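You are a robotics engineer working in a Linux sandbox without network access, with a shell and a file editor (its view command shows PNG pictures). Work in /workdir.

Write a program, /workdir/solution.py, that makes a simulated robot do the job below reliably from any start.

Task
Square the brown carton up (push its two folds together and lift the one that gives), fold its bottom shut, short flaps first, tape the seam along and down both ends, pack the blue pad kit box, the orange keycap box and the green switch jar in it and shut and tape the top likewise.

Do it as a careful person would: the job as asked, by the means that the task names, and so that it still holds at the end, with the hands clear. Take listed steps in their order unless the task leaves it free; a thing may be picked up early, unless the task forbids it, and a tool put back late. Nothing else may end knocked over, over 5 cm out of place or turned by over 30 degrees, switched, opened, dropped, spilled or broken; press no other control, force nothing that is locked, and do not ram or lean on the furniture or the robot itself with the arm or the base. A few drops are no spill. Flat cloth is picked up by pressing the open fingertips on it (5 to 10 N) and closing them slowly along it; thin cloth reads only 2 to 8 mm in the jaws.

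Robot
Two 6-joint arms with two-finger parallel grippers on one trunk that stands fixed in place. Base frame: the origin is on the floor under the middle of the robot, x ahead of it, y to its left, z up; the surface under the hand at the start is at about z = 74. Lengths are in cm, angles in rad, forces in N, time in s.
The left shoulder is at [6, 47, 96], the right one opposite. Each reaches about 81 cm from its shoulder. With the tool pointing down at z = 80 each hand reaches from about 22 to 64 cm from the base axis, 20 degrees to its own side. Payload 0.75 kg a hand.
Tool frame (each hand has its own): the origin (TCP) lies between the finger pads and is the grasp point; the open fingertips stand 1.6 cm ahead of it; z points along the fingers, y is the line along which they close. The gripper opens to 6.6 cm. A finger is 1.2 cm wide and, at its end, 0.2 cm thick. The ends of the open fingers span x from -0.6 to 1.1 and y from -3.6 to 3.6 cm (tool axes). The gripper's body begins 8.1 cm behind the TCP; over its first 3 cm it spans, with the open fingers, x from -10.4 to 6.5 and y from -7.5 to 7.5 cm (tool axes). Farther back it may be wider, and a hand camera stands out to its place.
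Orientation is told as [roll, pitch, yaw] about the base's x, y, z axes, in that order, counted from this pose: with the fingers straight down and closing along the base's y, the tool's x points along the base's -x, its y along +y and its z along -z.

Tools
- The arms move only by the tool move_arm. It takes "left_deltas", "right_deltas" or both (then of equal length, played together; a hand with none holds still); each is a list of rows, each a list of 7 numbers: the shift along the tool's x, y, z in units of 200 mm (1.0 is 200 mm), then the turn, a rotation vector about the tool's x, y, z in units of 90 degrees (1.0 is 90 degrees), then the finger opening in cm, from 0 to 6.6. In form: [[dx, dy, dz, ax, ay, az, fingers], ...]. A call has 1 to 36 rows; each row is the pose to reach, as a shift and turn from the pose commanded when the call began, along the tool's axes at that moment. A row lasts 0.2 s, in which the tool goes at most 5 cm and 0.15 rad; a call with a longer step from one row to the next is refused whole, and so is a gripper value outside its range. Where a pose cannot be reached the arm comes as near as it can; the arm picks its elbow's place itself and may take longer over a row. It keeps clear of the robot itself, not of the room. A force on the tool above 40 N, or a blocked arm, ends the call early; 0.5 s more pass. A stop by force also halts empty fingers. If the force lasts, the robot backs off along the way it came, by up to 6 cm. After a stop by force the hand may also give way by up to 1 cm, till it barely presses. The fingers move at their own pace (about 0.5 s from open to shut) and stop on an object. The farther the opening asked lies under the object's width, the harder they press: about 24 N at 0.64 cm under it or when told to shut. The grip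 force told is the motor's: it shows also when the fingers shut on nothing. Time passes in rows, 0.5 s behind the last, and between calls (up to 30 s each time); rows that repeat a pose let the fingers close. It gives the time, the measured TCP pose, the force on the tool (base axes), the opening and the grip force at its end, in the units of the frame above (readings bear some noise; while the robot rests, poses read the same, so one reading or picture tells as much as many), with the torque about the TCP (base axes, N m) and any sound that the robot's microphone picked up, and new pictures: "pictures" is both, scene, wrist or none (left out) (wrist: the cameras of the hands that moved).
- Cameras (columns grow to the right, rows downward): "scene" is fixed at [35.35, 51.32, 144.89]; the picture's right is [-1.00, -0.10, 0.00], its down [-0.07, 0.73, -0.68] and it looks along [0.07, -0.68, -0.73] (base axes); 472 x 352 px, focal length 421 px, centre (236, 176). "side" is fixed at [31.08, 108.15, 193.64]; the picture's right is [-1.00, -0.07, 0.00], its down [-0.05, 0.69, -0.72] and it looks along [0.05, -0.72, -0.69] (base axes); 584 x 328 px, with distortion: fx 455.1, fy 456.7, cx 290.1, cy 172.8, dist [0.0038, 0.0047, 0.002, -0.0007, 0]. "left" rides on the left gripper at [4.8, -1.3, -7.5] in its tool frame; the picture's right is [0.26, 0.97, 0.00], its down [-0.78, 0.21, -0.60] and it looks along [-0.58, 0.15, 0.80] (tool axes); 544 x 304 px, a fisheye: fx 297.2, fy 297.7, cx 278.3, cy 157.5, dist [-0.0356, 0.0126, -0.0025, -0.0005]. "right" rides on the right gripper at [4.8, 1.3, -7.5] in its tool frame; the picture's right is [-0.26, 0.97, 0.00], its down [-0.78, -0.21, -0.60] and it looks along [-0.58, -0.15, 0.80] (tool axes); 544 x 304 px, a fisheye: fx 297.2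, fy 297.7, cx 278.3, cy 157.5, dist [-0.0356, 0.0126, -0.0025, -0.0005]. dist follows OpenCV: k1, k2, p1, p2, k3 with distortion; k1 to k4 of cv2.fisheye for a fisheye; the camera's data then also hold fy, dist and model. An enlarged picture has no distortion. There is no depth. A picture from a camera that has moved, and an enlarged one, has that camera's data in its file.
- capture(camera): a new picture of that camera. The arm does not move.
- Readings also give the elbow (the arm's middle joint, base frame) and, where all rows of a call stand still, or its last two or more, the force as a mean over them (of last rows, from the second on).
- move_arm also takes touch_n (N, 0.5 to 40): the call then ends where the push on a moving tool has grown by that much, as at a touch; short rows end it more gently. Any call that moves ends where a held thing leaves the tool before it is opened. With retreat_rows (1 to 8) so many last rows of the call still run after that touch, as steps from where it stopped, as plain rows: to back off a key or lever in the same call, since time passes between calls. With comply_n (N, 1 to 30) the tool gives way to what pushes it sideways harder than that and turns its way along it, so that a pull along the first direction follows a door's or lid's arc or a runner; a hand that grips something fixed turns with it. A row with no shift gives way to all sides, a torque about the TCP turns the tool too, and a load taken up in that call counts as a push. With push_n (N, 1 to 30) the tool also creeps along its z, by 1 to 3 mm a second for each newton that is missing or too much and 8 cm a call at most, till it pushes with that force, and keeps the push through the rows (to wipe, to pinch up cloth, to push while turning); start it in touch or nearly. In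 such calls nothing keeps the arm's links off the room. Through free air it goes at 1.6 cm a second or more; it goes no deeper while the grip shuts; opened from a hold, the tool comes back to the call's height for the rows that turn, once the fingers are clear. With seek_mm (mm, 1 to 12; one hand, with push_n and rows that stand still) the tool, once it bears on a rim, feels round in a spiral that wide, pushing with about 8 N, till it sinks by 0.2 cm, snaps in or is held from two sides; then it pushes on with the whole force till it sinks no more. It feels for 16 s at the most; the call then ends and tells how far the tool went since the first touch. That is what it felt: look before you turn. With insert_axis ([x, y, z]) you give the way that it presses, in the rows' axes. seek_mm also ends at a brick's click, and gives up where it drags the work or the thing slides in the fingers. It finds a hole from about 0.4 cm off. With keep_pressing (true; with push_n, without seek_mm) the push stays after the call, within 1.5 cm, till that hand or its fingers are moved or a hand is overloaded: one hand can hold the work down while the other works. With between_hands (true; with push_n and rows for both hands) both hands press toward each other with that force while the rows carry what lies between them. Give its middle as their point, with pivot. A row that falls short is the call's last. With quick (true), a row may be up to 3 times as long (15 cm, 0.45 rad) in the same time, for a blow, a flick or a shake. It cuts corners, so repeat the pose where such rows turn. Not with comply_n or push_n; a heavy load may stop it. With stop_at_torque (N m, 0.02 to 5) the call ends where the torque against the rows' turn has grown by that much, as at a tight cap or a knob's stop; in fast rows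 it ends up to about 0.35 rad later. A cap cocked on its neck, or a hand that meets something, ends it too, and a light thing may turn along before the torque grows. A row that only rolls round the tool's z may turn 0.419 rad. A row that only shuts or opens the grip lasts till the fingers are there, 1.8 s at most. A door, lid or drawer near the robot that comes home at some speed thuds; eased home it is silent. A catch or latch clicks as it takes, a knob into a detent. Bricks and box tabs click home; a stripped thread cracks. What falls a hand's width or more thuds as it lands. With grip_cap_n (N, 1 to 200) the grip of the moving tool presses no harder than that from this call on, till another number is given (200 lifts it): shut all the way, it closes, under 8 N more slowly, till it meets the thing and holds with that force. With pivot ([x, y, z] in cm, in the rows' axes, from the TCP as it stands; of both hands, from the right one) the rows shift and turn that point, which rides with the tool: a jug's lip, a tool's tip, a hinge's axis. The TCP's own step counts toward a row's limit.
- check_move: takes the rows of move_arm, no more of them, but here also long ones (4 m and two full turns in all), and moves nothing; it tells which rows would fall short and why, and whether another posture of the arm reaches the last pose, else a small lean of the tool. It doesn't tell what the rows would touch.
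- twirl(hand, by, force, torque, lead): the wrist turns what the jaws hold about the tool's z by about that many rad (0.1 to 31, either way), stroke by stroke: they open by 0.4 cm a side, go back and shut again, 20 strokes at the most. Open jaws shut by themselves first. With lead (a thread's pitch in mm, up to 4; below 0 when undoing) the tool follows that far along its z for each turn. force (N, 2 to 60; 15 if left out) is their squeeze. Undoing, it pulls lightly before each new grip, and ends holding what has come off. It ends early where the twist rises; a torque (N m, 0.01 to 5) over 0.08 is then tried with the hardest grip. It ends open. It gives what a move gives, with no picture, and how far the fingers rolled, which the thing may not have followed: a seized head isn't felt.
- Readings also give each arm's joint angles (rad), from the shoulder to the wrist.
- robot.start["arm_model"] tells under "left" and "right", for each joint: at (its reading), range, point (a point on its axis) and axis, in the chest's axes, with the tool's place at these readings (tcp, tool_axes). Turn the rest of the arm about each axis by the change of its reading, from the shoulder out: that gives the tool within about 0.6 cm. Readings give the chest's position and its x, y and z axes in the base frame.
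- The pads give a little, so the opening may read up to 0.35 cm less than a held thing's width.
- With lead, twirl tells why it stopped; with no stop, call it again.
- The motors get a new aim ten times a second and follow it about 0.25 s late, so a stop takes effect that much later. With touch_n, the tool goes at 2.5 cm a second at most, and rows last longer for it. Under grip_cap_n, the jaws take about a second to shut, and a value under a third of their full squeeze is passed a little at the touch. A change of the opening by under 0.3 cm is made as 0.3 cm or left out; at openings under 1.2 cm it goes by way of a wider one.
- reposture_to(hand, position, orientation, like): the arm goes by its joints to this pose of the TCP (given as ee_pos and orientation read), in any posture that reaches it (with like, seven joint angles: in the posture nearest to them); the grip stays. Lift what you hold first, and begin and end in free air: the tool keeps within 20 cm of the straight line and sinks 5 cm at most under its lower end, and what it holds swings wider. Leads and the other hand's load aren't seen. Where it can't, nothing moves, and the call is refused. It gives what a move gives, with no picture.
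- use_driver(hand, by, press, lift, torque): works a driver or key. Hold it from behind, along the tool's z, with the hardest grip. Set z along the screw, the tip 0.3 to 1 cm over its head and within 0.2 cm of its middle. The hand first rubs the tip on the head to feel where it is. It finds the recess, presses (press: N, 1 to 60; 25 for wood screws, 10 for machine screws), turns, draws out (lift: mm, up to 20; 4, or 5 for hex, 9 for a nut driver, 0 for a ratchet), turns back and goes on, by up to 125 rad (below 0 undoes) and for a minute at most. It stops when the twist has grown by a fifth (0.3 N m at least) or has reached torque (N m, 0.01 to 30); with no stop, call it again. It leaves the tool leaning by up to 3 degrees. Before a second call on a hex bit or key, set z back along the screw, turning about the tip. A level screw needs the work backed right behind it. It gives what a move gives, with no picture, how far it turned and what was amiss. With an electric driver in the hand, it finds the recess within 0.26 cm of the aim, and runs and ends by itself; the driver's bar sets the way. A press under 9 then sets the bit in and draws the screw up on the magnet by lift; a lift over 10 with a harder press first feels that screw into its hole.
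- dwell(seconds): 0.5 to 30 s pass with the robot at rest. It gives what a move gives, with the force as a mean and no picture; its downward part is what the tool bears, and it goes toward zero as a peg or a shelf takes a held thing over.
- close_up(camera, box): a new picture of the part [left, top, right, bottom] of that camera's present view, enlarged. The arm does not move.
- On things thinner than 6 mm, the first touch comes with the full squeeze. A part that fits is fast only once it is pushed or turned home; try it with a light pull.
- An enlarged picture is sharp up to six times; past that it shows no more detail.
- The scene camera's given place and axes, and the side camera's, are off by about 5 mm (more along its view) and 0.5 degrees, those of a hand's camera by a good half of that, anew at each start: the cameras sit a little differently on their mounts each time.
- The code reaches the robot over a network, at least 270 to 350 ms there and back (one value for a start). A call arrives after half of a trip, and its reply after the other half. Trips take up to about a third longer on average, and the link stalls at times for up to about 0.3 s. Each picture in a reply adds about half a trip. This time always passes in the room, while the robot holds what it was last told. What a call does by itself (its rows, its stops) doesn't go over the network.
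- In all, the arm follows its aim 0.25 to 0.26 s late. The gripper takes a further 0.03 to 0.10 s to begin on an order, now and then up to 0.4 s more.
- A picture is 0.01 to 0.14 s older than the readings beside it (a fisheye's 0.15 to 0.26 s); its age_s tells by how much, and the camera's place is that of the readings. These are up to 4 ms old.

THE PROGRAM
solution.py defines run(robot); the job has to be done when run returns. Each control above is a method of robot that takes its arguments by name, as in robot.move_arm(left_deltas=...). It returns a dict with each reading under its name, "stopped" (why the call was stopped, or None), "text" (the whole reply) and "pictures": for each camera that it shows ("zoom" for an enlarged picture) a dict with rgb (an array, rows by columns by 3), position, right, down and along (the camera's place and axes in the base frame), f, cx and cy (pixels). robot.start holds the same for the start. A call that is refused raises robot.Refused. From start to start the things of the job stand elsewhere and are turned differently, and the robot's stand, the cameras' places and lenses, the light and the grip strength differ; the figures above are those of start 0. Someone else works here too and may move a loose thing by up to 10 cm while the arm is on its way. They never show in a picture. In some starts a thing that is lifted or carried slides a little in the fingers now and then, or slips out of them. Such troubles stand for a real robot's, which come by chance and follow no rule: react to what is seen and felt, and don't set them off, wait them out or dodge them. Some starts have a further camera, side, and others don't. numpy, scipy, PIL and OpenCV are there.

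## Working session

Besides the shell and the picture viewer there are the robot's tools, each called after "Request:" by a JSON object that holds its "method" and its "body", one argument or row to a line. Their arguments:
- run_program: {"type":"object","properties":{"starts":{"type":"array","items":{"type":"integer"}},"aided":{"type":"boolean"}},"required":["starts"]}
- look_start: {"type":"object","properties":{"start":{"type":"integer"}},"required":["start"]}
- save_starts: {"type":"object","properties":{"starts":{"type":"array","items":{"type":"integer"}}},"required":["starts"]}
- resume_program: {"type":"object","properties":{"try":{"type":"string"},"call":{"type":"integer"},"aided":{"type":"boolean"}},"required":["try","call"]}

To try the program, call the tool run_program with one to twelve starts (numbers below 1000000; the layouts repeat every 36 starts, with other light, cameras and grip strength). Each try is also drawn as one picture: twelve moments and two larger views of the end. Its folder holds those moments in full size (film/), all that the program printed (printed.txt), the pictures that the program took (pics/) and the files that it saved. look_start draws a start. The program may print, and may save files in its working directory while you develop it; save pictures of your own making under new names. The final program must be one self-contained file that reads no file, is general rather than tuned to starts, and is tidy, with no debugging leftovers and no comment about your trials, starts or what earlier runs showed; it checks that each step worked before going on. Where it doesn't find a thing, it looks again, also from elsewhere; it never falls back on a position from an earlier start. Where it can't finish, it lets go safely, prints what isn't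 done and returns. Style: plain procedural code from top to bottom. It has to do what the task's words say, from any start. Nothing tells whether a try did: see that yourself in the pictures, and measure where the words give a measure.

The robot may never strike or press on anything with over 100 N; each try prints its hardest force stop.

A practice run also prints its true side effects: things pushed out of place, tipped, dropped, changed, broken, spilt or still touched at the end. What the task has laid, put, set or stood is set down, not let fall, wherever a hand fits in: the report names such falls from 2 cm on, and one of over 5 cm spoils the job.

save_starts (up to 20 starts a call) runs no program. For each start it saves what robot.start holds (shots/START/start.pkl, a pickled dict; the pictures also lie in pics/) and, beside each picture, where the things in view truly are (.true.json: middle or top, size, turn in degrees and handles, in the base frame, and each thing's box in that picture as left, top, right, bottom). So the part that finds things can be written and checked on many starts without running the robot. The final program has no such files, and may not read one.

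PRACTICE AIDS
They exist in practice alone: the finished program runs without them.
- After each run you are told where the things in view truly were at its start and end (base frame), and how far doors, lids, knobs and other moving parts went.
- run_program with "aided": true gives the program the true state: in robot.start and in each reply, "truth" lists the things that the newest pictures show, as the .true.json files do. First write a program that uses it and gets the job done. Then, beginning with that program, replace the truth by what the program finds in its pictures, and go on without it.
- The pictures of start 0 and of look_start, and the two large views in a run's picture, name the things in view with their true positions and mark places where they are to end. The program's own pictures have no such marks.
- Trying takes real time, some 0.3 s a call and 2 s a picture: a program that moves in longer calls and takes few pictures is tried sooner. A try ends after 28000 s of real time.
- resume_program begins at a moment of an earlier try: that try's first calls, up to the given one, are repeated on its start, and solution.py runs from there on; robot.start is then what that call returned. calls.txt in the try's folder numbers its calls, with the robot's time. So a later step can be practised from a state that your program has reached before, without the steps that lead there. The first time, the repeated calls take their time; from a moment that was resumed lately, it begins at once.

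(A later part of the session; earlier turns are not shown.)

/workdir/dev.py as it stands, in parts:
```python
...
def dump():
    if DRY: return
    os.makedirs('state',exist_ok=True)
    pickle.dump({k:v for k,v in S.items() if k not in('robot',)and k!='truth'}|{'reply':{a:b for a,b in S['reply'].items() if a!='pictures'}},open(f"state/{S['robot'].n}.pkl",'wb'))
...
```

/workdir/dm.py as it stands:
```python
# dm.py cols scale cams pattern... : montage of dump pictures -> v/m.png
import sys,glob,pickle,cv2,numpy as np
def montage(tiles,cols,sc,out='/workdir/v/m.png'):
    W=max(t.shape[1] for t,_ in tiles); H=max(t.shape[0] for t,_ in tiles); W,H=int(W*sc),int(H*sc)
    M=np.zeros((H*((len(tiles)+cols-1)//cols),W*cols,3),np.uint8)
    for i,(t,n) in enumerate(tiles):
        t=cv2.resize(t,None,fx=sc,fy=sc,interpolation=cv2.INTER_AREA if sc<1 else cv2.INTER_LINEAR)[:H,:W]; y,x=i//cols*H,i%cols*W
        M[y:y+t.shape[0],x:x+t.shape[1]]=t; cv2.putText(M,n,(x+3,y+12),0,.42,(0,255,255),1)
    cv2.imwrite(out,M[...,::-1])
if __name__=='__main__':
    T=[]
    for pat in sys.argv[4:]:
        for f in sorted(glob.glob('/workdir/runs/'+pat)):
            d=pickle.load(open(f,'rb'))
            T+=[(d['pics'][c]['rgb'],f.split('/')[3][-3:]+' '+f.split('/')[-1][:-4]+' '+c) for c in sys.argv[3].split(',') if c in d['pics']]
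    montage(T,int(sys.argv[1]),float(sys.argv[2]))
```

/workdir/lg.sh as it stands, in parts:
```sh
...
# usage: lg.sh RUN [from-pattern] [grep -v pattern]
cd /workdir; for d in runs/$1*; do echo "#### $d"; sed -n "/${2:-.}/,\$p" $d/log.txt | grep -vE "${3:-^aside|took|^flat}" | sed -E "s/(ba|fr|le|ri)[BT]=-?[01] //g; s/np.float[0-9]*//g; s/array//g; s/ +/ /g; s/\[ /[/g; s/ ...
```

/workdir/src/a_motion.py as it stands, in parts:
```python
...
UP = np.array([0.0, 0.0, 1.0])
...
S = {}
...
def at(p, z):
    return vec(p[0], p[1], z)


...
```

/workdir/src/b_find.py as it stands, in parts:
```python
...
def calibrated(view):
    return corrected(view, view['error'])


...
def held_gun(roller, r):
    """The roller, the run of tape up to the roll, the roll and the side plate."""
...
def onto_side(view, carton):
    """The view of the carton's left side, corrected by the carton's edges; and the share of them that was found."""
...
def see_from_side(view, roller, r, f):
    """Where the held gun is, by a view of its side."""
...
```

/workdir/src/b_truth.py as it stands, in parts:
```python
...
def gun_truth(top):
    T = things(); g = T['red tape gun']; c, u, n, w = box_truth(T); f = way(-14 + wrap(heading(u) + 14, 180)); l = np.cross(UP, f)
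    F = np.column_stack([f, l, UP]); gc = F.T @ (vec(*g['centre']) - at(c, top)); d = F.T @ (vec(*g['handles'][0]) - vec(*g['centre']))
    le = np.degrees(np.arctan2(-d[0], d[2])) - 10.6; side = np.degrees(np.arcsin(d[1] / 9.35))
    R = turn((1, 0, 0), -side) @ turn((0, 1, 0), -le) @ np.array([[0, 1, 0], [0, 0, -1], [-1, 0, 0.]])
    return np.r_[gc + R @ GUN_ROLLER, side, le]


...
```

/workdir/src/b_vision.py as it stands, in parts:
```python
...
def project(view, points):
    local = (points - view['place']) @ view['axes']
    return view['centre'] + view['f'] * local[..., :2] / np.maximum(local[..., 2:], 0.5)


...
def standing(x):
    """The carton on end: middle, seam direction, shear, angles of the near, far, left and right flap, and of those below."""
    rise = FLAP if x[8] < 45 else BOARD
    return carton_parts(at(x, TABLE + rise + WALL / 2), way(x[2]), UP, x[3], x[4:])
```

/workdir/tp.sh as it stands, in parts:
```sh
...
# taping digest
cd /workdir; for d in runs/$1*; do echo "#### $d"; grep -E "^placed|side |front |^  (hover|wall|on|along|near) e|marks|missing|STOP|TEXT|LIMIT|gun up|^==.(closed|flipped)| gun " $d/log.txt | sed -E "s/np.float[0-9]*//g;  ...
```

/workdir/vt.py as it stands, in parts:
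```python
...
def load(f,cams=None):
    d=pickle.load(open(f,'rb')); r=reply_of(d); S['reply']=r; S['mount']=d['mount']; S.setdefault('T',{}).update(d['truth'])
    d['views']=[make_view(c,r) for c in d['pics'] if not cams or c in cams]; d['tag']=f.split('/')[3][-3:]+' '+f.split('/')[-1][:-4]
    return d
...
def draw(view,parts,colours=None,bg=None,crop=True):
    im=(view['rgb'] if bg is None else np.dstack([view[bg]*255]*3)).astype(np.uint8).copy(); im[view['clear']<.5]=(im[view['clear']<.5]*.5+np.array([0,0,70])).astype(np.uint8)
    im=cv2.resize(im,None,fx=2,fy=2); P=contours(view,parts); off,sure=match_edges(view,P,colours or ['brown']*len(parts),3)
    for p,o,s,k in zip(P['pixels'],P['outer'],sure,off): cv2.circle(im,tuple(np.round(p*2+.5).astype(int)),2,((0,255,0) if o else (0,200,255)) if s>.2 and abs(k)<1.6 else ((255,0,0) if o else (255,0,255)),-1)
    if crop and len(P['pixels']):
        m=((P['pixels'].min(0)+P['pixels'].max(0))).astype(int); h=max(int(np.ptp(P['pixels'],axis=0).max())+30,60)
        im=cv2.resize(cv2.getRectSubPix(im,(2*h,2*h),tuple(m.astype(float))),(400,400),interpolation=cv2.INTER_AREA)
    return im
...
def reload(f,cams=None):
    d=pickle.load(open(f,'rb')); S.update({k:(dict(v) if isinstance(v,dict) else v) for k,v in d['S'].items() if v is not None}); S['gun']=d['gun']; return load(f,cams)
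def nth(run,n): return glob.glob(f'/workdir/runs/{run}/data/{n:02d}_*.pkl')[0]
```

View /workdir/v/m.png

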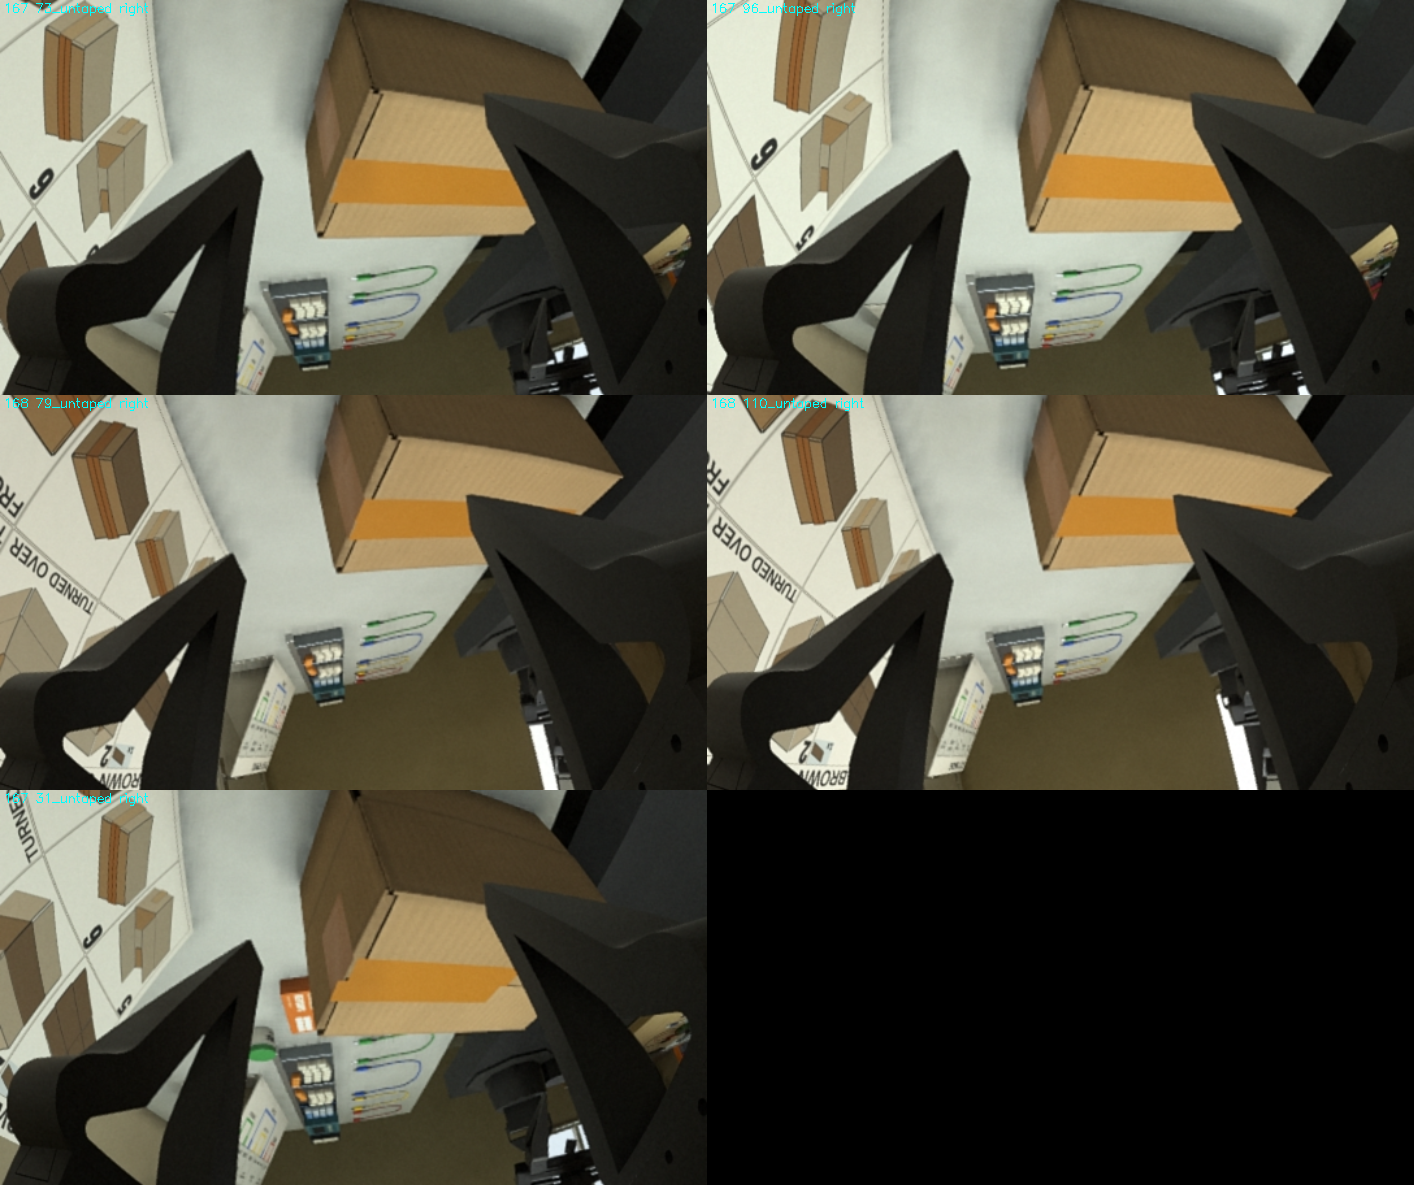

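```bash
cd /workdir; sed -n '/== longs call [0-9]* t=1586/,$p' runs/082_start167/log.txt | sed -E "s/(ba|fr|le|ri)[BT]=-?[01] //g; s/np.float[0-9]*//g; s/array//g; s/ +/ /g; s/\[ /[/g" | cut -c1-190 | head -70; ls runs/082_start167/*.png | tail -12
```

```text
== longs call 1060 t=1586
placed? [-1.5 -0.6] 0
== ready call 1060 t=1586
 #64 gun (([40.7, -50.3]), 4) err [0.3 0.9] -1
 #65 gun (([40.7, -50.6]), 2) err [0.3 0.6] -3
 #66 gun (([41. , -51.4]), 2) err [0.6 -0.2] -3
 gun up r p=[40.3 -53. 94. ] err=[-0.3 0. -0.6] F=[-1. -1. -9.] o=2.19 g=20.7
 #67 side 0.99 [15.8 -1.1 2.9 3.5 22.1] share 0.73 err [-0.1 0.2 0.4 1.4 0.1]
 #68 front [14.5 -0.6 1.3 0.7 17.1] share 0.42 err [-0.3 -0.4 0.4 1.8 -0.3]
 #69 front [14.4 -0.2 1.2 -0.5 17.2] share 0.42 err [-0.2 -0.3 0.3 0.6 -0.2]
 hover e=[-0.1 -0.2 0.2] F=[-7. -8. -8.] roller [15. 0.4 1. -1.3 18.2] box [0.8 0.5 1.1]
== hover call 1128 t=1684
 TEXT 1130 heard: rip
 TEXT 1131 heard: rip, snap, rip
 wall e=[1.5 -0.5 0.9] F=[5. -1. 2.] roller [12.7 0.8 -6.1 -1.2 14.7] box [0.8 0.5 1.1]
 TEXT 1134 heard: snap, rip
 rips 8.7 0.8 1 2 1
 TEXT 1135 heard: snap, rip
 on e=[0.6 0.1 2.8] F=[5. 5. 9.] roller [9.8 0.4 0.8 -0.2 12.9] box [0.9 0.4 1.1]
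 #70 front [9.2 0.1 1.4 1.2 11.6] share 0.58 err [-0.6 -0.3 0.5 1.3 -1.3]
 TEXT 1143 heard: rip, rip
 along e=[0.7 0.1 2.8] F=[7. 4. 10.] roller [4.1 0. 0.9 -2.7 13. ] box [0.9 0.4 1.1]
 TEXT 1147 heard: rip, rip, rip, rip
 along e=[0.4 0.2 2.4] F=[4. 5. 8.] roller [-8.2 -0.5 0.8 0.1 11.6] box [0.9 0.4 1.1]
== taped call 1150 t=1732
 TEXT 1151 heard: snap
 #71 gun (([40.2, -50.5]), 6) None
 gun off home [0.1 0.9] 5
 #72 standing [33.1 -3.1 -13.2 90.6 90. 90. 90. 90. ] share 0.83
 err [-1.3 -0.2 -0.6 1.2 0. 0. -0.3 -0.3] w [-0. -0. 1.]
 marks 0.67 1 10 26 29 | 86 86 85 84 83 82 83 81 79 77 75 73 70 68 64 60 54 48 42 61 83 82 59 17 | 0 0 0 9
closed: t=1790 c=[34.4 -2.9 79.2] az=167 w=[-0. -0. 1.] baB=90 baT=90 frB=90 frT=90 leB=90 leT=90 leW=89 riB=90 riT=90 
missing ['far end', 'near end']
== closed call 1189 t=1790
placed? [-1.9 -0.6] 1
 press l p=[27.5 3.7 85.9] err=[0.3 -0.1 0.8] F=[-0. -1. 16.] o=0.0 g=15.3
 press r p=[39.6 -10.1 86.1] err=[0.3 0. 1. ] F=[-0. -1. 13.] o=0.0 g=14.7
 dragged l p=[28.5 3.7 85.9] err=[-0.8 -0.8 0.8] F=[-8. 7. 9.] o=0.0 g=15.5
 dragged r p=[41.2 -9.5 86.1] err=[0.1 0.2 1. ] F=[-9. -9. 7.] o=0.0 g=14.8
 #74 standing [34.4 -2.8 -9.9 90.3 90. 90. 90. 90. ] share 0.81
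 err [-1.2 -0.3 -0.7 0.9 0. 0. -0.3 -0.3] w [-0. -0. 1.]
placed? [-0.6 -0.3] 4
== ready call 1218 t=1832
 #75 gun (([40.1, -50.5]), 6) err [0.3 0.9] -1
 #76 gun (([40.3, -50.8]), 4) err [0.5 0.6] -3
 #77 gun (([40.5, -51.7]), 4) err [0.7 -0.3] -3
 gun up r p=[39.8 -53.4 93.7] err=[-0.4 -0.1 -0.9] F=[2. -1. -9.] o=2.19 g=20.4
 #78 side 0.80 [15.6 -2.8 -0.3 5.8 21. ] share 0.46 err [0.2 -0.3 -2.4 1.5 -0.8]
 #79 side 0.74 [15.7 -2.6 0.3 5.7 21.4] share 0.45 err [0.4 -0.5 -2.2 2. -0.3]
 #80 side 0.88 [14.9 -1.9 2.7 4.2 20.4] share 0.43 err [-0.4 0.3 -0. 0.5 -1.3]
 #81 side 0.74 [15.9 -3.1 1.1 7.3 22. ] share 0.39 err [0.6 -1. -1.4 3.6 0.6]
 #82 side 0.76 [14.9 -1.9 2.6 5.5 20.4] share 0.45 err [-0.4 0.2 0.3 1.9 -1. ]
 #83 gun (([40.1, -50.6]), 6) err [0.4 0.9] -1
 gun off home [-0. 0.9] 5
 #84 standing [34.4 -2.8 -9.9 90.9 90. 90. 90. 90. ] share 0.80
 err [-1.3 -0.3 -0.7 1.5 0. 0. -0.3 -0.3] w [-0. -0. 1.]
 marks 0.83 0 15 29 30 | 88 86 84 84 83 83 83 83 81 79 77 75 73 70 67 64 60 55 49 64 84 83 58 16 | 0 0 0 7
closed: t=2014 c=[35.6 -2.5 79.2] az=171 w=[-0. -0. 1.] baT=90 frT=90 leT=90 leW=89 riT=90 
missing ['far end', 'near end']
== closed call 1337 t=2014
placed? [-0.6 -0.3] 4
== ready call 1337 t=2014
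 #86 gun (([40. , -50.6]), 6) err [0.3 0.9] -1
 #87 gun (([40.2, -50.9]), 4) err [0.5 0.6] -3
 #88 gun (([40.4, -51.7]), 3) err [0.7 -0.2] -4
 gun up r p=[39.6 -53.5 93.9] err=[-0.3 -0.2 -0.7] F=[2. -2. -8.] o=2.19 g=21.0
 #89 side 0.88 [15.3 -0.9 0.1 0.5 20.2] share 0.39 err [0.1 1. -2.3 -2.6 -1.1]
 #90 side 0.76 [15.6 -2.2 0.4 4.9 21.8] share 0.42 err [0.4 -0.4 -2.1 1.8 0.1]
 #91 side 0.89 [16.1 -2.7 0.9 6.7 22.5] share 0.33 err [0.8 -0.7 -1.6 3. 1.1]
 #92 side 0.67 [15.8 -2.7 0.4 6.6 21.9] share 0.39 err [0.5 -0.7 -1.7 3. 0.5]
runs/082_start167/film.png
runs/082_start167/s01_closed.png
runs/082_start167/s02_closed.png
runs/082_start167/s03_closed.png
runs/082_start167/s04_closed.png
runs/082_start167/s05_closed.png
runs/082_start167/s06_closed.png
runs/082_start167/s07_closed.png
runs/082_start167/s08_closed.png
runs/082_start167/s09_closed.png
```

```bash
cd /workdir; ls runs/082_start167/data | sort -n | sed -n 66,84p | tr '\n' ' '; python3 dm.py 2 1.3 left '082_start167/data/67_*.pkl' '082_start167/data/78_*.pkl' '082_start167/data/80_*.pkl' '082_start167/data/73_*.pkl'; grep -c "" src/b_truth.py; sed -n '/^def look/,/^def told_tube/p' src/b_truth.py
```

```text
66_reach_for_gun.pkl 67_sight_side.pkl 68_sight_front.pkl 69_sight_front.pkl 70_sight_front.pkl 71_find_gun.pkl 72_find_standing.pkl 73_untaped.pkl 74_find_standing.pkl 75_find_gun.pkl 76_reach_for_gun.pkl 77_reach_for_gun.pkl 78_sight_side.pkl 79_sight_side.pkl 80_sight_side.pkl 81_sight_side.pkl 82_sight_side.pkl 83_find_gun.pkl 84_find_standing.pkl 154
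def look(*cams):
    import sys
    R = [S['robot'].capture(camera=cam) for cam in cams]; pics = {cam: r['pictures'][cam] for cam, r in zip(cams, R)}
    T = DEV['T'] = {t['name']: t for r in R for t in r.get('truth') or []} | things()
    fr = sys._getframe(1); name = fr.f_code.co_name
    if name == 'look_at': name = fr.f_back.f_code.co_name
    os.makedirs('data', exist_ok=True); DEV['d'] = DEV.get('d', 0) + 1
    pickle.dump(dict(name=name, pics=pics, truth=T, pose={h: pose(h) for h in HANDS}, aim=dict(S['aim']), gun=S.get('gun'), edge=S.get('edge'), call=S['robot'].n,
                     opening={h: opening(h) for h in HANDS}, mount=S['mount'], S={k: S.get(k) for k in ('white', 'error', 'doubt', 'items', 'home', 'flaps')},
                     args={k: v for k, v in (fr.f_back if name.startswith('find_') and fr.f_code.co_name == 'look_at' else fr).f_locals.items() if isinstance(v, (np.ndarray, float, int, str, tuple)) and np.size(k) and len(repr(v)) < 600}),
                open(f"data/{DEV['d']:02d}_{name}.pkl", 'wb'))
    return [make_view(name, S['reply'] | {'pictures': pics}) for name in cams]


@soft
def told_tube(x, share):
```

View /workdir/v/m.png

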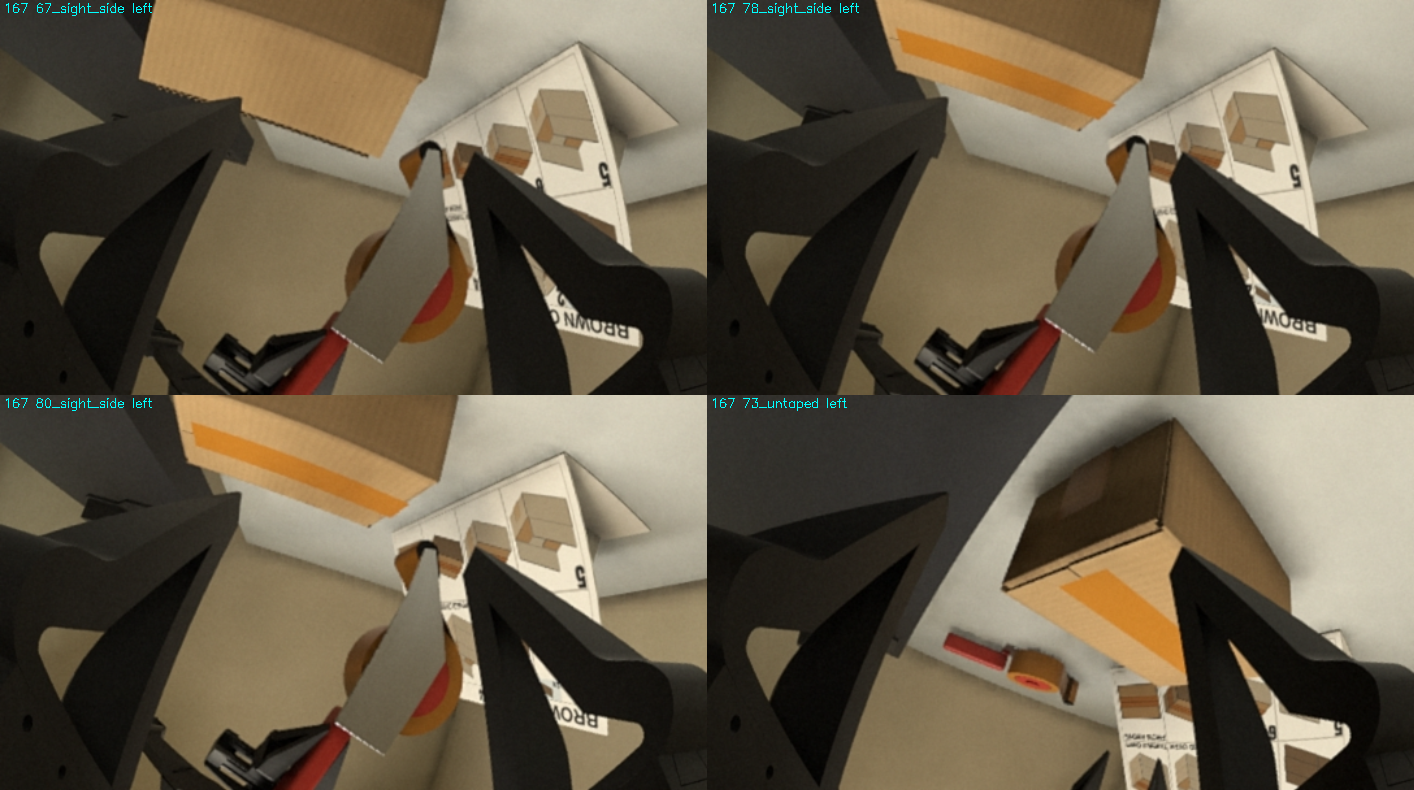

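```bash
cd /workdir; sed -n '/^def told_held/,/^def /p' src/b_truth.py; cat t41.py | head -50; grep -h " side " runs/082_*/log.txt | sed -E 's/ +/ /g; s/\[ /[/g' | awk '{print}' | wc -l
```

```text
def told_held(name, q, m, share, c, f, top):
    F = np.array([f, np.cross(UP, f), UP]); est = np.r_[F @ (q - at(c, top)), np.degrees(np.arcsin(m[2, 2])), np.degrees(np.arcsin(m[:, 0] @ f))]
    log(f"  #{DEV['d']} {name} {est} share {share:.2f}", *(['err', est - gun_truth(top)] if S.get('aided') else []))


@soft
def gun_note(name, c, f, top):
from solution import *
import collections,time
for P in (0,35):
    bad=[];B=collections.Counter(); t=time.time()
    for x in (36,44,52,60):
        for y in (-40,-51,-62):
            az=heading(vec(x-5.3-6,y-1.75+47,0))
            for d in (-40,-20,-12,-8,-6,-4,-3,-2,-1,0,1,2,3,4,6,8,12,20,40):
                try:
                    p=gun_path(vec(x,y,74),way(az+d),P); B[round(np.degrees(np.arccos(-p[-1][1][2,2]))/5)*5]+=1
                except Failed: bad.append((x,y,d))
    print(P,bad,sorted(B.items()),time.time()-t)
112
```

```bash
cd /workdir; for d in runs/082_*; do echo -n "${d: -3}: "; grep -h " side " $d/log.txt | sed -E 's/ +/ /g; s/\[ /[/g; s/^ #([0-9]+) side ([0-9.]+) \[[^]]*\] share ([0-9.]+) err \[([^ ]+) ([^ ]+) ([^ ]+) ([^ ]+) ([^ ]+) ?\]/\1:\2,\3,a\4,h\6/' | tr '\n' ' '; echo; done; sed -n '/^def gun_truth/,/^@soft/p' src/b_truth.py
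```

```text
158: 21:0.92,0.63,a-0.1,h0.3 35:0.87,0.58,a0.2,h-0.3 63:0.94,0.68,a-0.2,h0.2 78:0.86,0.63,a0.,h-0.1 
159: 22:0.89,0.36,a1.3,h0.6 23:0.86,0.33,a0.6,h0.6 24:0.94,0.33,a1.3,h0.6 25:0.86,0.37,a1.2,h1.2 26:0.84,0.41,a1.4,h1. 32:0.84,0.55,a0.1,h0.2 49:0.87,0.58,a-0.3,h-0.1 50:0.84,0.53,a-0.2,h-0.1 77:0.86,0.52,a-0.4,h0.1 93:0.86,0.57,a0.,h-0.3 
160: 27:0.95,0.64,a0.5,h0.4 40:0.87,0.69,a-0.1,h-0.7 68:0.95,0.70,a-0.4,h0.3 83:0.80,0.66,a0.3,h-0. 
161: 22:0.96,0.70,a-0.3,h-0.1 31:0.88,0.54,a0.4,h0.4 45:0.91,0.65,a-0.2,h-0. 76:1.00,0.74,a-0.1,h0.1 91:0.78,0.54,a0.2,h-0.5 
162: 24:0.95,0.56,a-0.5,h0.4 38:0.86,0.66,a-0.2,h-0.1 66:0.91,0.67,a0.7,h0.5 81:0.78,0.71,a-0.1,h-0.2 
163: 23:0.96,0.71,a0.,h-0.1 24:0.97,0.63,a0.,h-0.2 38:0.88,0.64,a0.4,h-0.2 39:0.86,0.57,a-0.1,h-0.1 66:0.29,0.65,a-1.9,h-0.1 67:0.88,0.72,a0.,h0.4 68:0.25,0.76,a-1.2,h-0.4 69:0.78,0.70,a-0.1,h0.5 85:0.74,0.63,a-0.2,h-0.8 86:0.68,0.64,a-0.2,h-0.3 
164: 25:0.89,0.62,a-0.3,h0. 39:0.76,0.39,a0.8,h-0.2 40:0.83,0.44,a0.7,h-0. 41:0.74,0.48,a0.8,h-0.3 42:0.85,0.51,a1.2,h0.4 43:0.83,0.55,a0.1,h-0.1 77:0.77,0.60,a-0.,h0.4 91:0.87,0.63,a-0.2,h-0.1 
165: 
166: 29:0.86,0.65,a0.6,h0.1 30:0.84,0.60,a-0.1,h0.5 44:0.80,0.59,a0.5,h-0.2 45:0.70,0.58,a0.3,h0. 77:0.44,0.40,a0.1,h-1.2 78:0.47,0.41,a0.6,h-0.6 79:0.54,0.34,a1.1,h-0.6 80:0.46,0.45,a0.1,h-1.1 81:0.49,0.39,a0.4,h-1. 87:0.42,0.27,a1.6,h-0.1 88:0.48,0.34,a1.4,h-0.1 89:0.52,0.36,a2.1,h0.3 90:0.48,0.35,a1.2,h0.2 91:0.46,0.31,a1.5,h0.2 97:0.29,0.44,a2.9,h0.8 98:0.30,0.47,a1.8,h0.7 99:0.27,0.44,a1.7,h-0.4 100:0.45,0.44,a0.8,h-0.5 101:0.36,0.40,a2.7,h0.6 107:0.49,0.51,a0.4,h-1.1 108:0.50,0.55,a1.4,h-1.1 121:0.74,0.56,a0.2,h-0.6 122:0.74,0.53,a0.,h-0.5 
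167: 25:0.94,0.72,a-0.2,h0.2 40:0.91,0.57,a-0.,h-0.2 67:0.99,0.73,a-0.1,h0.4 78:0.80,0.46,a0.2,h-2.4 79:0.74,0.45,a0.4,h-2.2 80:0.88,0.43,a-0.4,h-0. 81:0.74,0.39,a0.6,h-1.4 82:0.76,0.45,a-0.4,h0.3 89:0.88,0.39,a0.1,h-2.3 90:0.76,0.42,a0.4,h-2.1 91:0.89,0.33,a0.8,h-1.6 92:0.67,0.39,a0.5,h-1.7 93:0.87,0.39,a-0.3,h-2.6 100:0.89,0.34,a-0.2,h-2.8 101:0.76,0.42,a0.4,h-2. 102:0.90,0.43,a-0.4,h0.4 103:0.66,0.38,a0.6,h-1.9 104:0.85,0.39,a0.3,h-2.1 111:0.91,0.39,a0.5,h-2.5 112:0.87,0.37,a0.3,h-2.5 113:0.89,0.34,a0.7,h-2.1 114:0.68,0.36,a0.5,h-2. 115:0.91,0.34,a0.3,h-2.6 122:0.83,0.37,a0.1,h-2.3 123:0.76,0.42,a0.2,h-2.1 124:0.89,0.32,a0.7,h-1.7 125:0.68,0.35,a0.6,h-1.9 126:0.83,0.39,a0.3,h-2.3 133:0.89,0.42,a-0.2,h-2.5 134:0.79,0.42,a0.5,h-1.9 135:0.91,0.34,a0.8,h-1.8 136:0.69,0.40,a0.5,h-1.6 137:0.87,0.39,a0.3,h-2.1 
168: 28:0.95,0.55,a0.7,h0.2 41:0.93,0.67,a-0.4,h-0.4 73:0.96,0.59,a-0.,h0.4 83:0.91,0.53,a-0.1,h-0.3 93:0.91,0.62,a0.3,h-0. 103:0.88,0.55,a1.6,h-0.3 104:0.87,0.53,a1.4,h0.2 114:0.73,0.60,a-0.3,h-0.7 124:0.70,0.53,a0.4,h-0.5 134:0.69,0.65,a-0.,h-0.1 
169: 24:0.94,0.75,a-0.1,h0.2 
def gun_truth(top):
    T = things(); g = T['red tape gun']; c, u, n, w = box_truth(T); f = way(-14 + wrap(heading(u) + 14, 180)); l = np.cross(UP, f)
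    F = np.column_stack([f, l, UP]); gc = F.T @ (vec(*g['centre']) - at(c, top)); d = F.T @ (vec(*g['handles'][0]) - vec(*g['centre']))
    le = np.degrees(np.arctan2(-d[0], d[2])) - 10.6; side = np.degrees(np.arcsin(d[1] / 9.35))
    R = turn((1, 0, 0), -side) @ turn((0, 1, 0), -le) @ np.array([[0, 1, 0], [0, 0, -1], [-1, 0, 0.]])
    return np.r_[gc + R @ GUN_ROLLER, side, le]


@soft
```

```bash
cd /workdir; export OMP_NUM_THREADS=1 OPENBLAS_NUM_THREADS=1; nproc; ls runs | grep -E "^0(7[5-9]|8)" | sed 's/_start.*//' | uniq -c | tr '\n' ' '; cat > t50.py <<'E'
from vt import *
exec(re.search(r'def gun_truth\(.*?\n\n\n',_t,re.S).group(0))
def things(): return S['T']
def side_case(f):
    d=reload(f); run=f.split('/data/')[0]
    st=max((int(s.split('/')[-1][:-4]) for s in glob.glob(run+'/state/*.pkl') if int(s.split('/')[-1][:-4])<=d['call']))
    S['carton']=pickle.load(open(f'{run}/state/{st}.pkl','rb'))['carton']
    return d
def est_of(q,m,c,f,top):
    F=np.array([f,np.cross(UP,f),UP]); return np.r_[F@(q-at(c,top)),np.degrees(np.arcsin(m[2,2])),np.degrees(np.arcsin(m[:,0]@f))]
if __name__=='__main__':
    T=[]
    for a in sys.argv[1:]:
        r,n=a.split(':'); d=side_case(nth('082_start'+r,int(n))); c,f,top=(d['args'][k] for k in ('c','f','top'))
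        (p,R),(roller,gun)=d['pose']['right'],d['gun']
        view,known=onto_side(d['views'][0],standing(S['carton']))
        (q,m),share=see_from_side(view,p+R@roller,R@gun,f)
        print(a,round(known,2),round(share,2),est_of(q,m,c,f,top)-gun_truth(top),'prior',est_of(p+R@roller,R@gun,c,f,top)-gun_truth(top))
        im=draw(view,standing(S['carton'])+held_gun(q,m),['any']*16+['red']*2,crop=False); T.append((im[:,200:1200],a))
    montage(T,2,0.7)
E
python3 t50.py 167:78 167:80 159:22 166:87 168:103 164:39
```

```text
1
      1 075       1 076       1 077       1 078       1 079       1 080       1 081      12 082 Traceback (most recent call last):
  File "/workdir/t50.py", line 2, in <module>
    exec(re.search(r'def gun_truth\(.*?\n\n\n',_t,re.S).group(0))
                                               ^^
NameError: name '_t' is not defined. Did you mean: 'at'?
```

View /workdir/v/m.png

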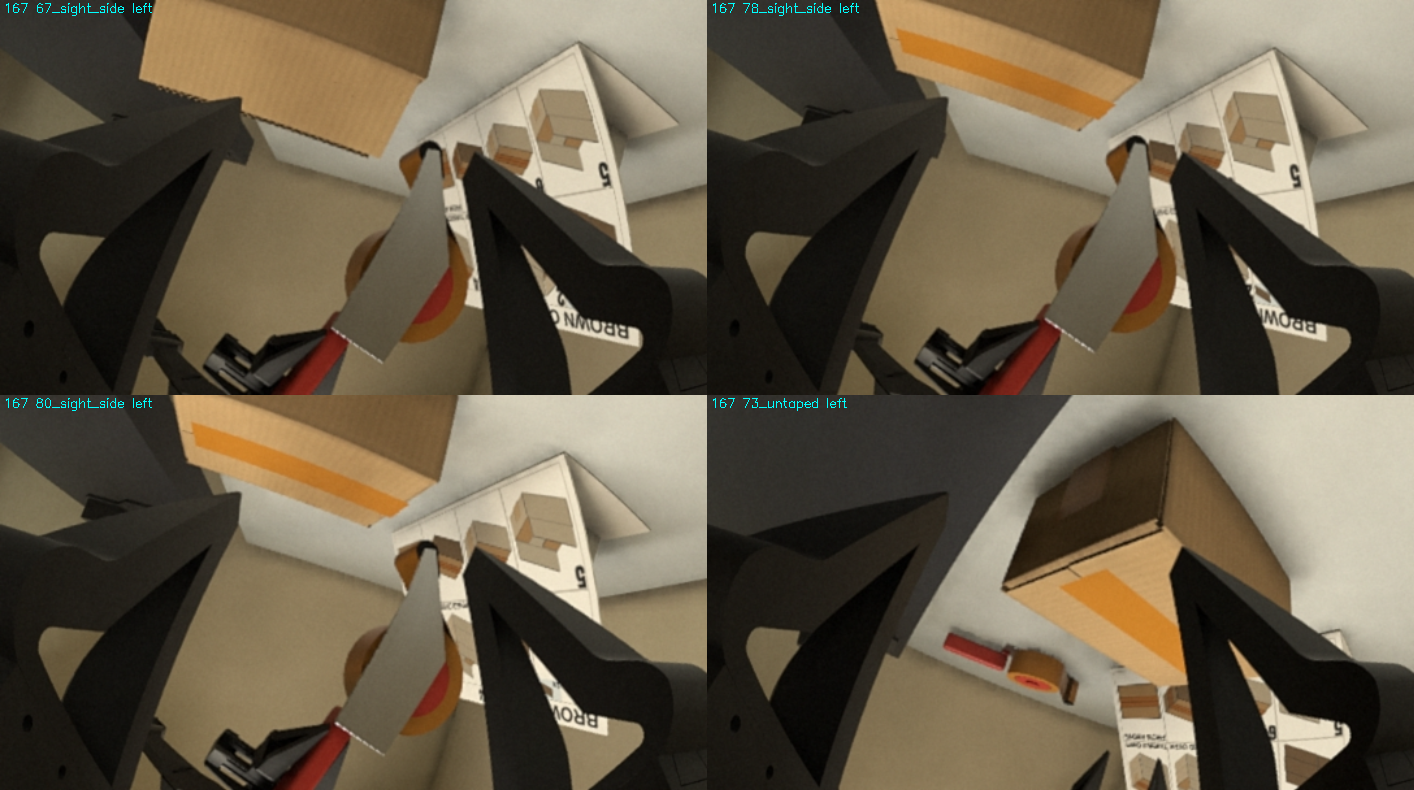

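```bash
cd /workdir; export OMP_NUM_THREADS=1 OPENBLAS_NUM_THREADS=1; sed -i "s/,_t,re.S/,open('\/workdir\/src\/b_truth.py').read(),re.S/" t50.py; time python3 t50.py 167:78 167:80 159:22 166:87 168:103 164:39
```

```text
167:78 0.8 0.46 [ 0.2 -0.3 -2.2  1.5 -0.8] prior [ 0.   2.2 -0.1 -3.7 -4.1]
167:80 0.88 0.43 [-0.4  0.3  0.1  0.5 -1.3] prior [ 0.1  2.2 -0.  -3.9 -3.9]
159:22 0.89 0.36 [ 1.4 -3.1  0.8  7.4  3.1] prior [-0.6 -5.2  1.8 12.9 -1.4]
166:87 0.42 0.27 [ 1.3 -2.2  0.   9.4  5.9] prior [1.2 0.  2.5 3.4 5.3]
168:103 0.88 0.55 [ 1.6 -3.5 -0.2 13.6  7.1] prior [ 0.2 -1.5  0.2  8.4  3.7]
164:39 0.76 0.4 [ 1.6 -3.3 -0.3  4.7  1.9] prior [ 0.8 -6.   1.5 11.8  0.2]
real	0m38.007s
user	0m37.719s
sys	0m0.316s
```

View /workdir/v/m.png

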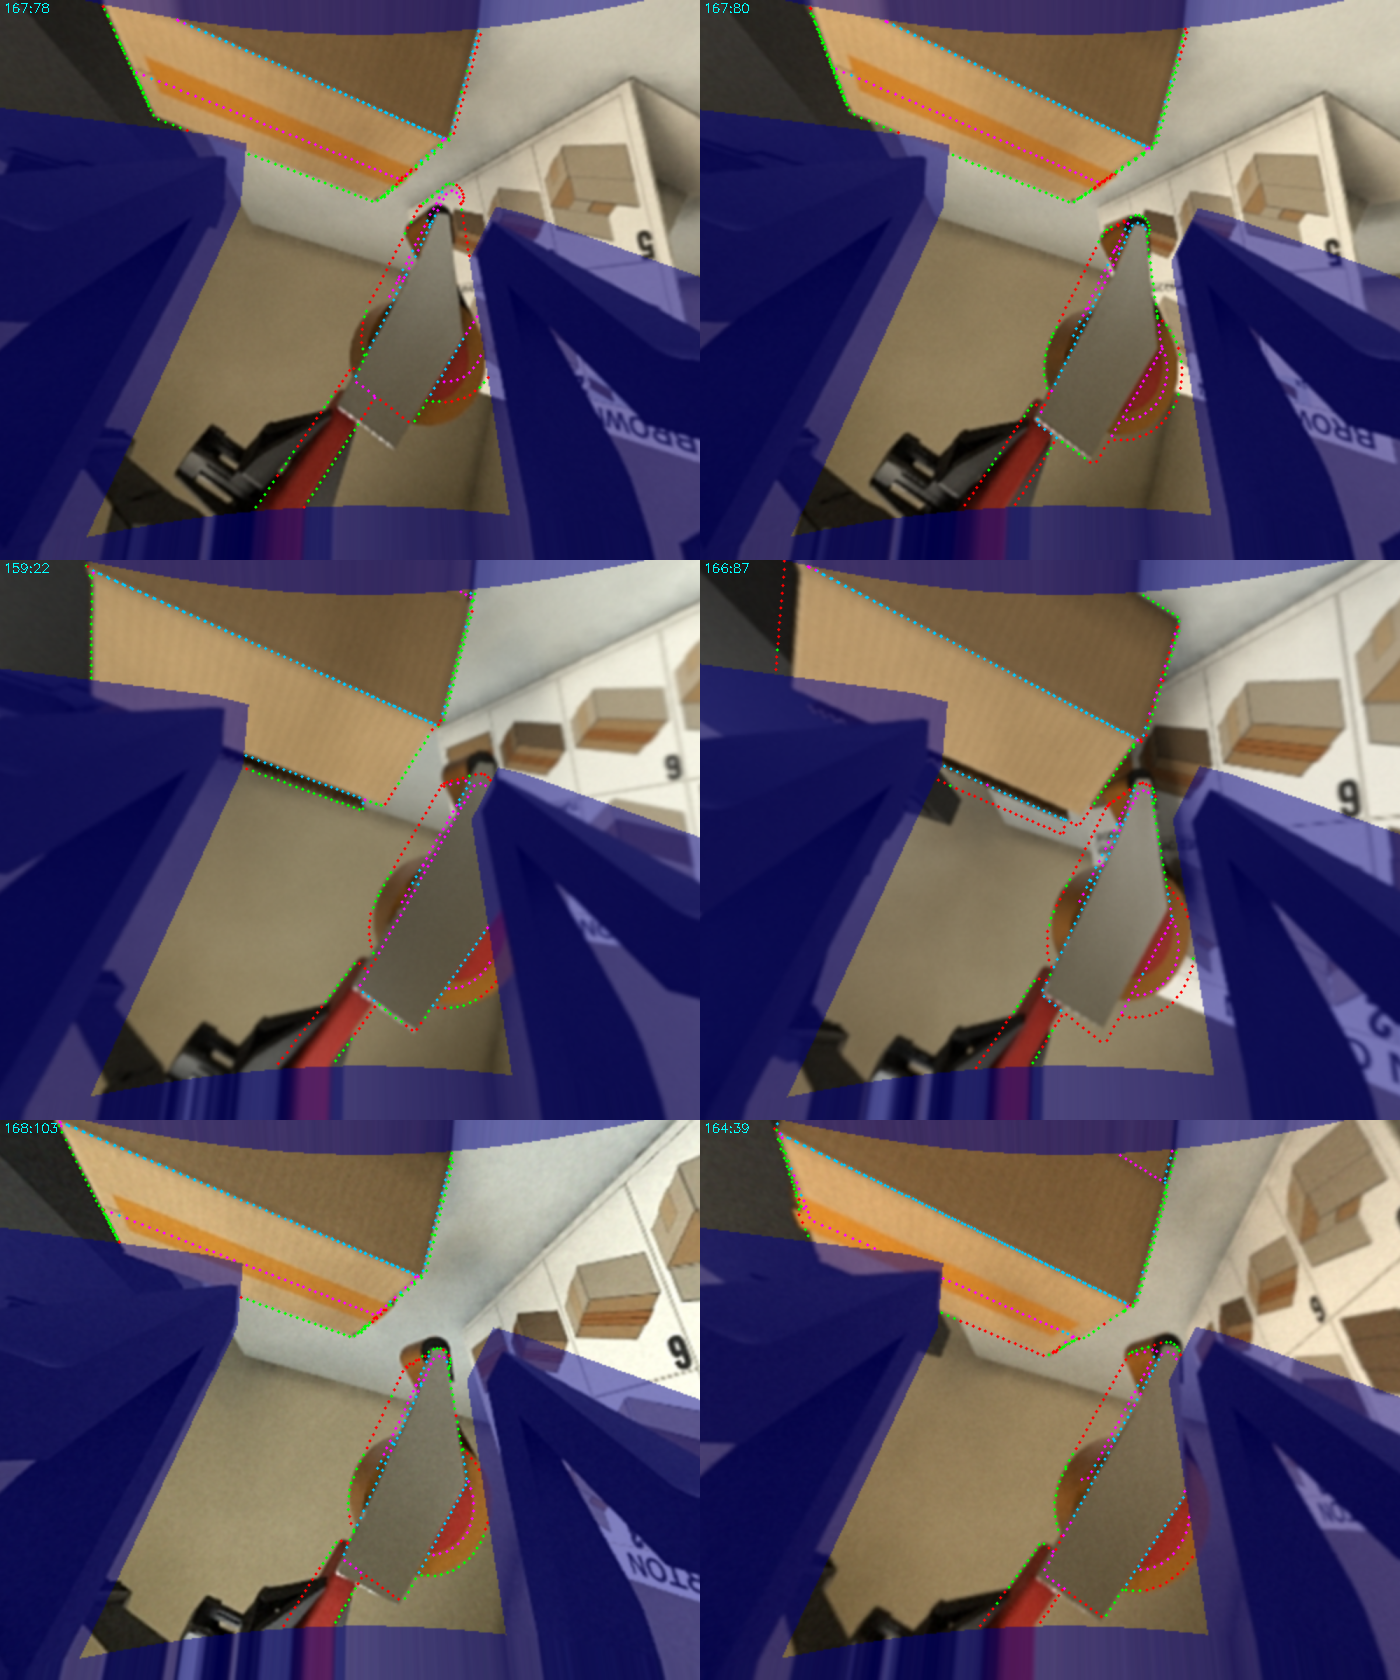

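```bash
cd /workdir; export OMP_NUM_THREADS=1 OPENBLAS_NUM_THREADS=1; cat > t51.py <<'E'
from t50 import *
T=[]
for a in sys.argv[1:]:
    r,n=a.split(':'); d=side_case(nth('082_start'+r,int(n))); c,f,top=(d['args'][k] for k in ('c','f','top'))
    (p,R),(roller,gun)=d['pose']['right'],d['gun']; v=calibrated(d['views'][0])
    m=project(v,p+R@roller+7*UP); im=cv2.getRectSubPix(v['rgb'].astype(np.uint8),(230,260),tuple(m.astype(float)))
    T.append((cv2.resize(im,None,fx=2,fy=2,interpolation=cv2.INTER_CUBIC),a))
montage(T,3,1)
E
python3 t51.py 168:103 168:41 160:40 168:42 167:68 160:41
```

```text
(no output)
```

View /workdir/v/m.png

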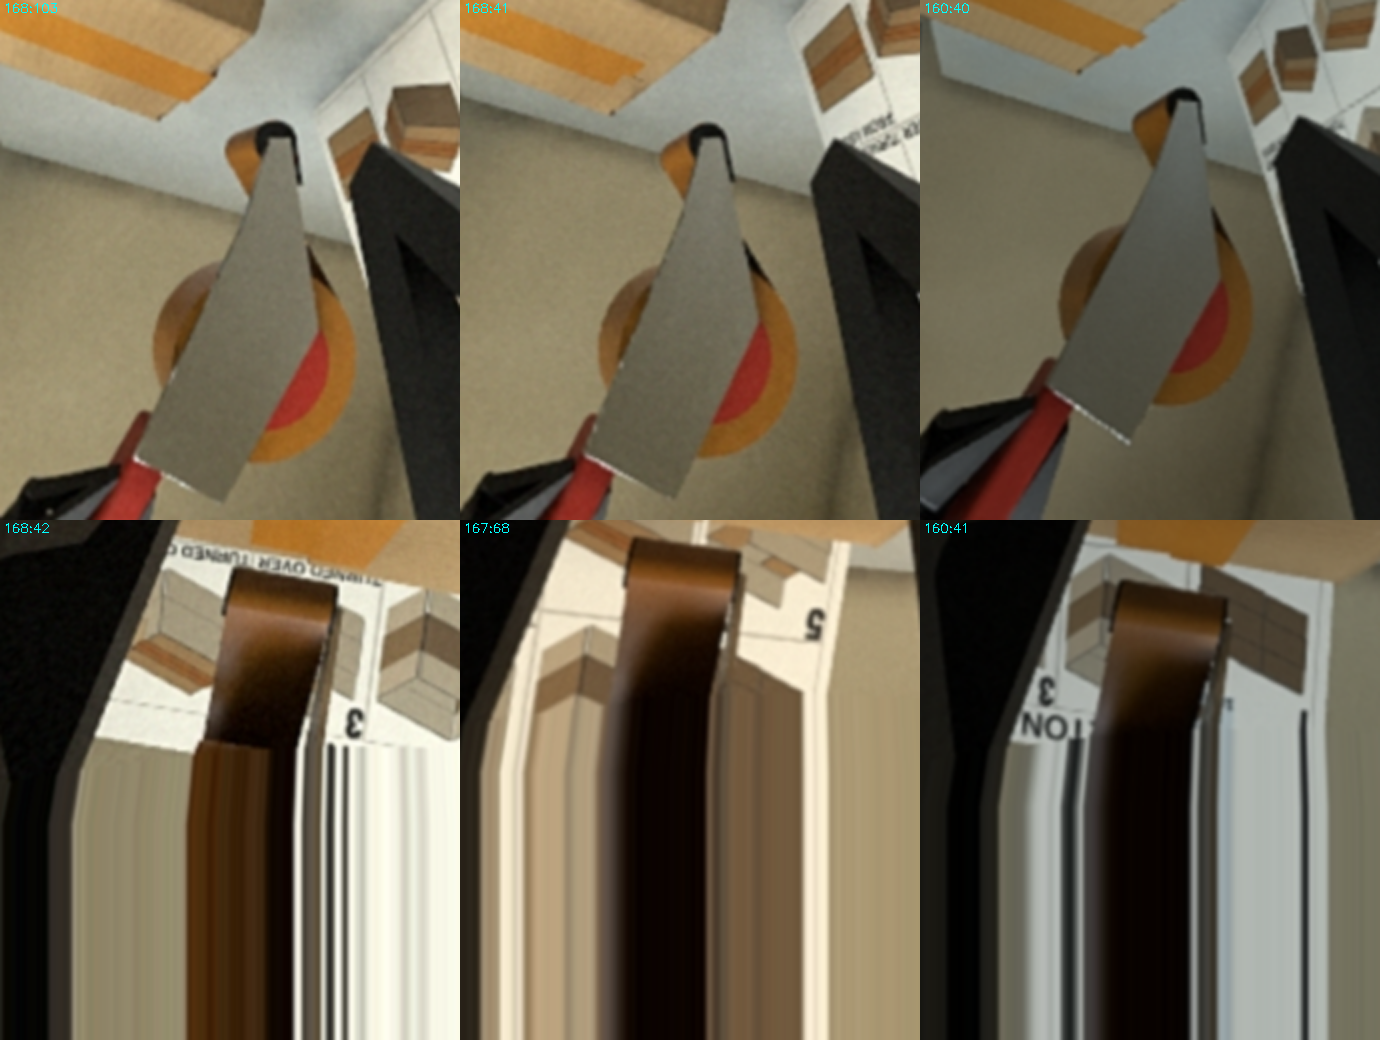

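```bash
cd /workdir; export OMP_NUM_THREADS=1 OPENBLAS_NUM_THREADS=1; cp -r src /tmp/src_bak9; ls runs/*/data/*_sight_side.pkl | cut -d/ -f2 | cut -c1-3 | uniq -c | tr '\n' ' '; grep -n -A1 "standing" runs/082_start166/log.txt | sed -n 14,40p | cut -c1-140
cat > t52.py <<'E'
from t50 import *
# cache the corrected side views
C={}
F=sorted(glob.glob('/workdir/runs/08[2]*/data/*_sight_side.pkl'))+sorted(glob.glob('/workdir/runs/074*/data/*_sight_side.pkl'))
for fn in F:
    n=int(fn.split('/')[-1].split('_')[0])
    if '082_start167' in fn and n>93: continue
    try: d=side_case(fn)
    except Exception as e: print(fn,e); continue
    if 'red tape gun' not in S['T']: continue
    view,known=onto_side(d['views'][0],standing(S['carton']))
    C[fn]=(view['place'],view['axes'],known)
pickle.dump(C,open('/tmp/side.pkl','wb')); print(len(C))
E
time python3 t52.py
```

```text
     24 066      58 069      54 074     112 082 86:  #24 standing [ 34.2  -6.5 -17.6  88.9  88.8  83.    0.1  -1.8] share 0.75
87-       err [-0.4  0.1  1.  -2.2 -1.2 -2.2  1.6 -0.7] w [-0. -0. -1.]
--
89:  #25 standing [ 34.2  -6.6 -15.6  89.2  89.5  85.3  47.3  44. ] share 0.77
90-       err [-0.6 -0.   0.7 -1.4 -0.5 -2.  -1.5 -2.3] w [-0. -0. -1.]
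--
124:  #35 standing [ 34.   -6.3 -15.2  89.6  90.   90.   90.   90. ] share 0.81
125-       err [-0.6  0.1  1.1 -1.2 -0.3 -0.3  0.  -0.3] w [-0. -0. -1.]
--
135:  #37 standing [ 36.   -6.9 112.4  89.4  90.   90.   90.   90. ] share 0.79
136-       err [-1.  -0.1  0.2 -1.4  0.  -0.2 -0.3  0. ] w [-0. -0. -1.]
--
142:  #38 standing [37.1 -6.7 57.  89.4 90.  90.  90.  90. ] share 0.86
143-       err [-0.5  0.   0.6 -1.4  0.   0.  -0.3  0. ] w [-0. -0. -1.]
--
149:  #39 standing [37.  -6.1 25.5 88.8 90.  90.  90.  90. ] share 0.78
150-       err [-0.5  0.2  0.7 -2.   0.   0.  -0.3  0. ] w [-0. -0. -1.]
--
156:  #40 standing [ 35.3  -6.1 -11.   89.1  90.   90.   90.   90. ] share 0.84
157-       err [-0.6  0.1  1.1 -1.7  0.   0.  -0.3  0. ] w [-0. -0. -1.]
--
187:  #50 standing [ 35.3  -6.2 -10.7  89.6  90.   90.   90.   90. ] share 0.77
188-       err [-0.6  0.1  0.8 -1.2  0.   0.  -0.2 -0.3] w [-0. -0. -1.]
--
203:  #52 standing [38.4 -3.   7.2 90.5  0.   1.3  1.1  0.9] share 0.82
204-       err [-0.4  0.1  1.5  1.4  0.1  1.3  0.6  0.7] w [-0. -0.  1.]
--
146
real	4m39.457s
user	4m38.173s
sys	0m1.701s
```

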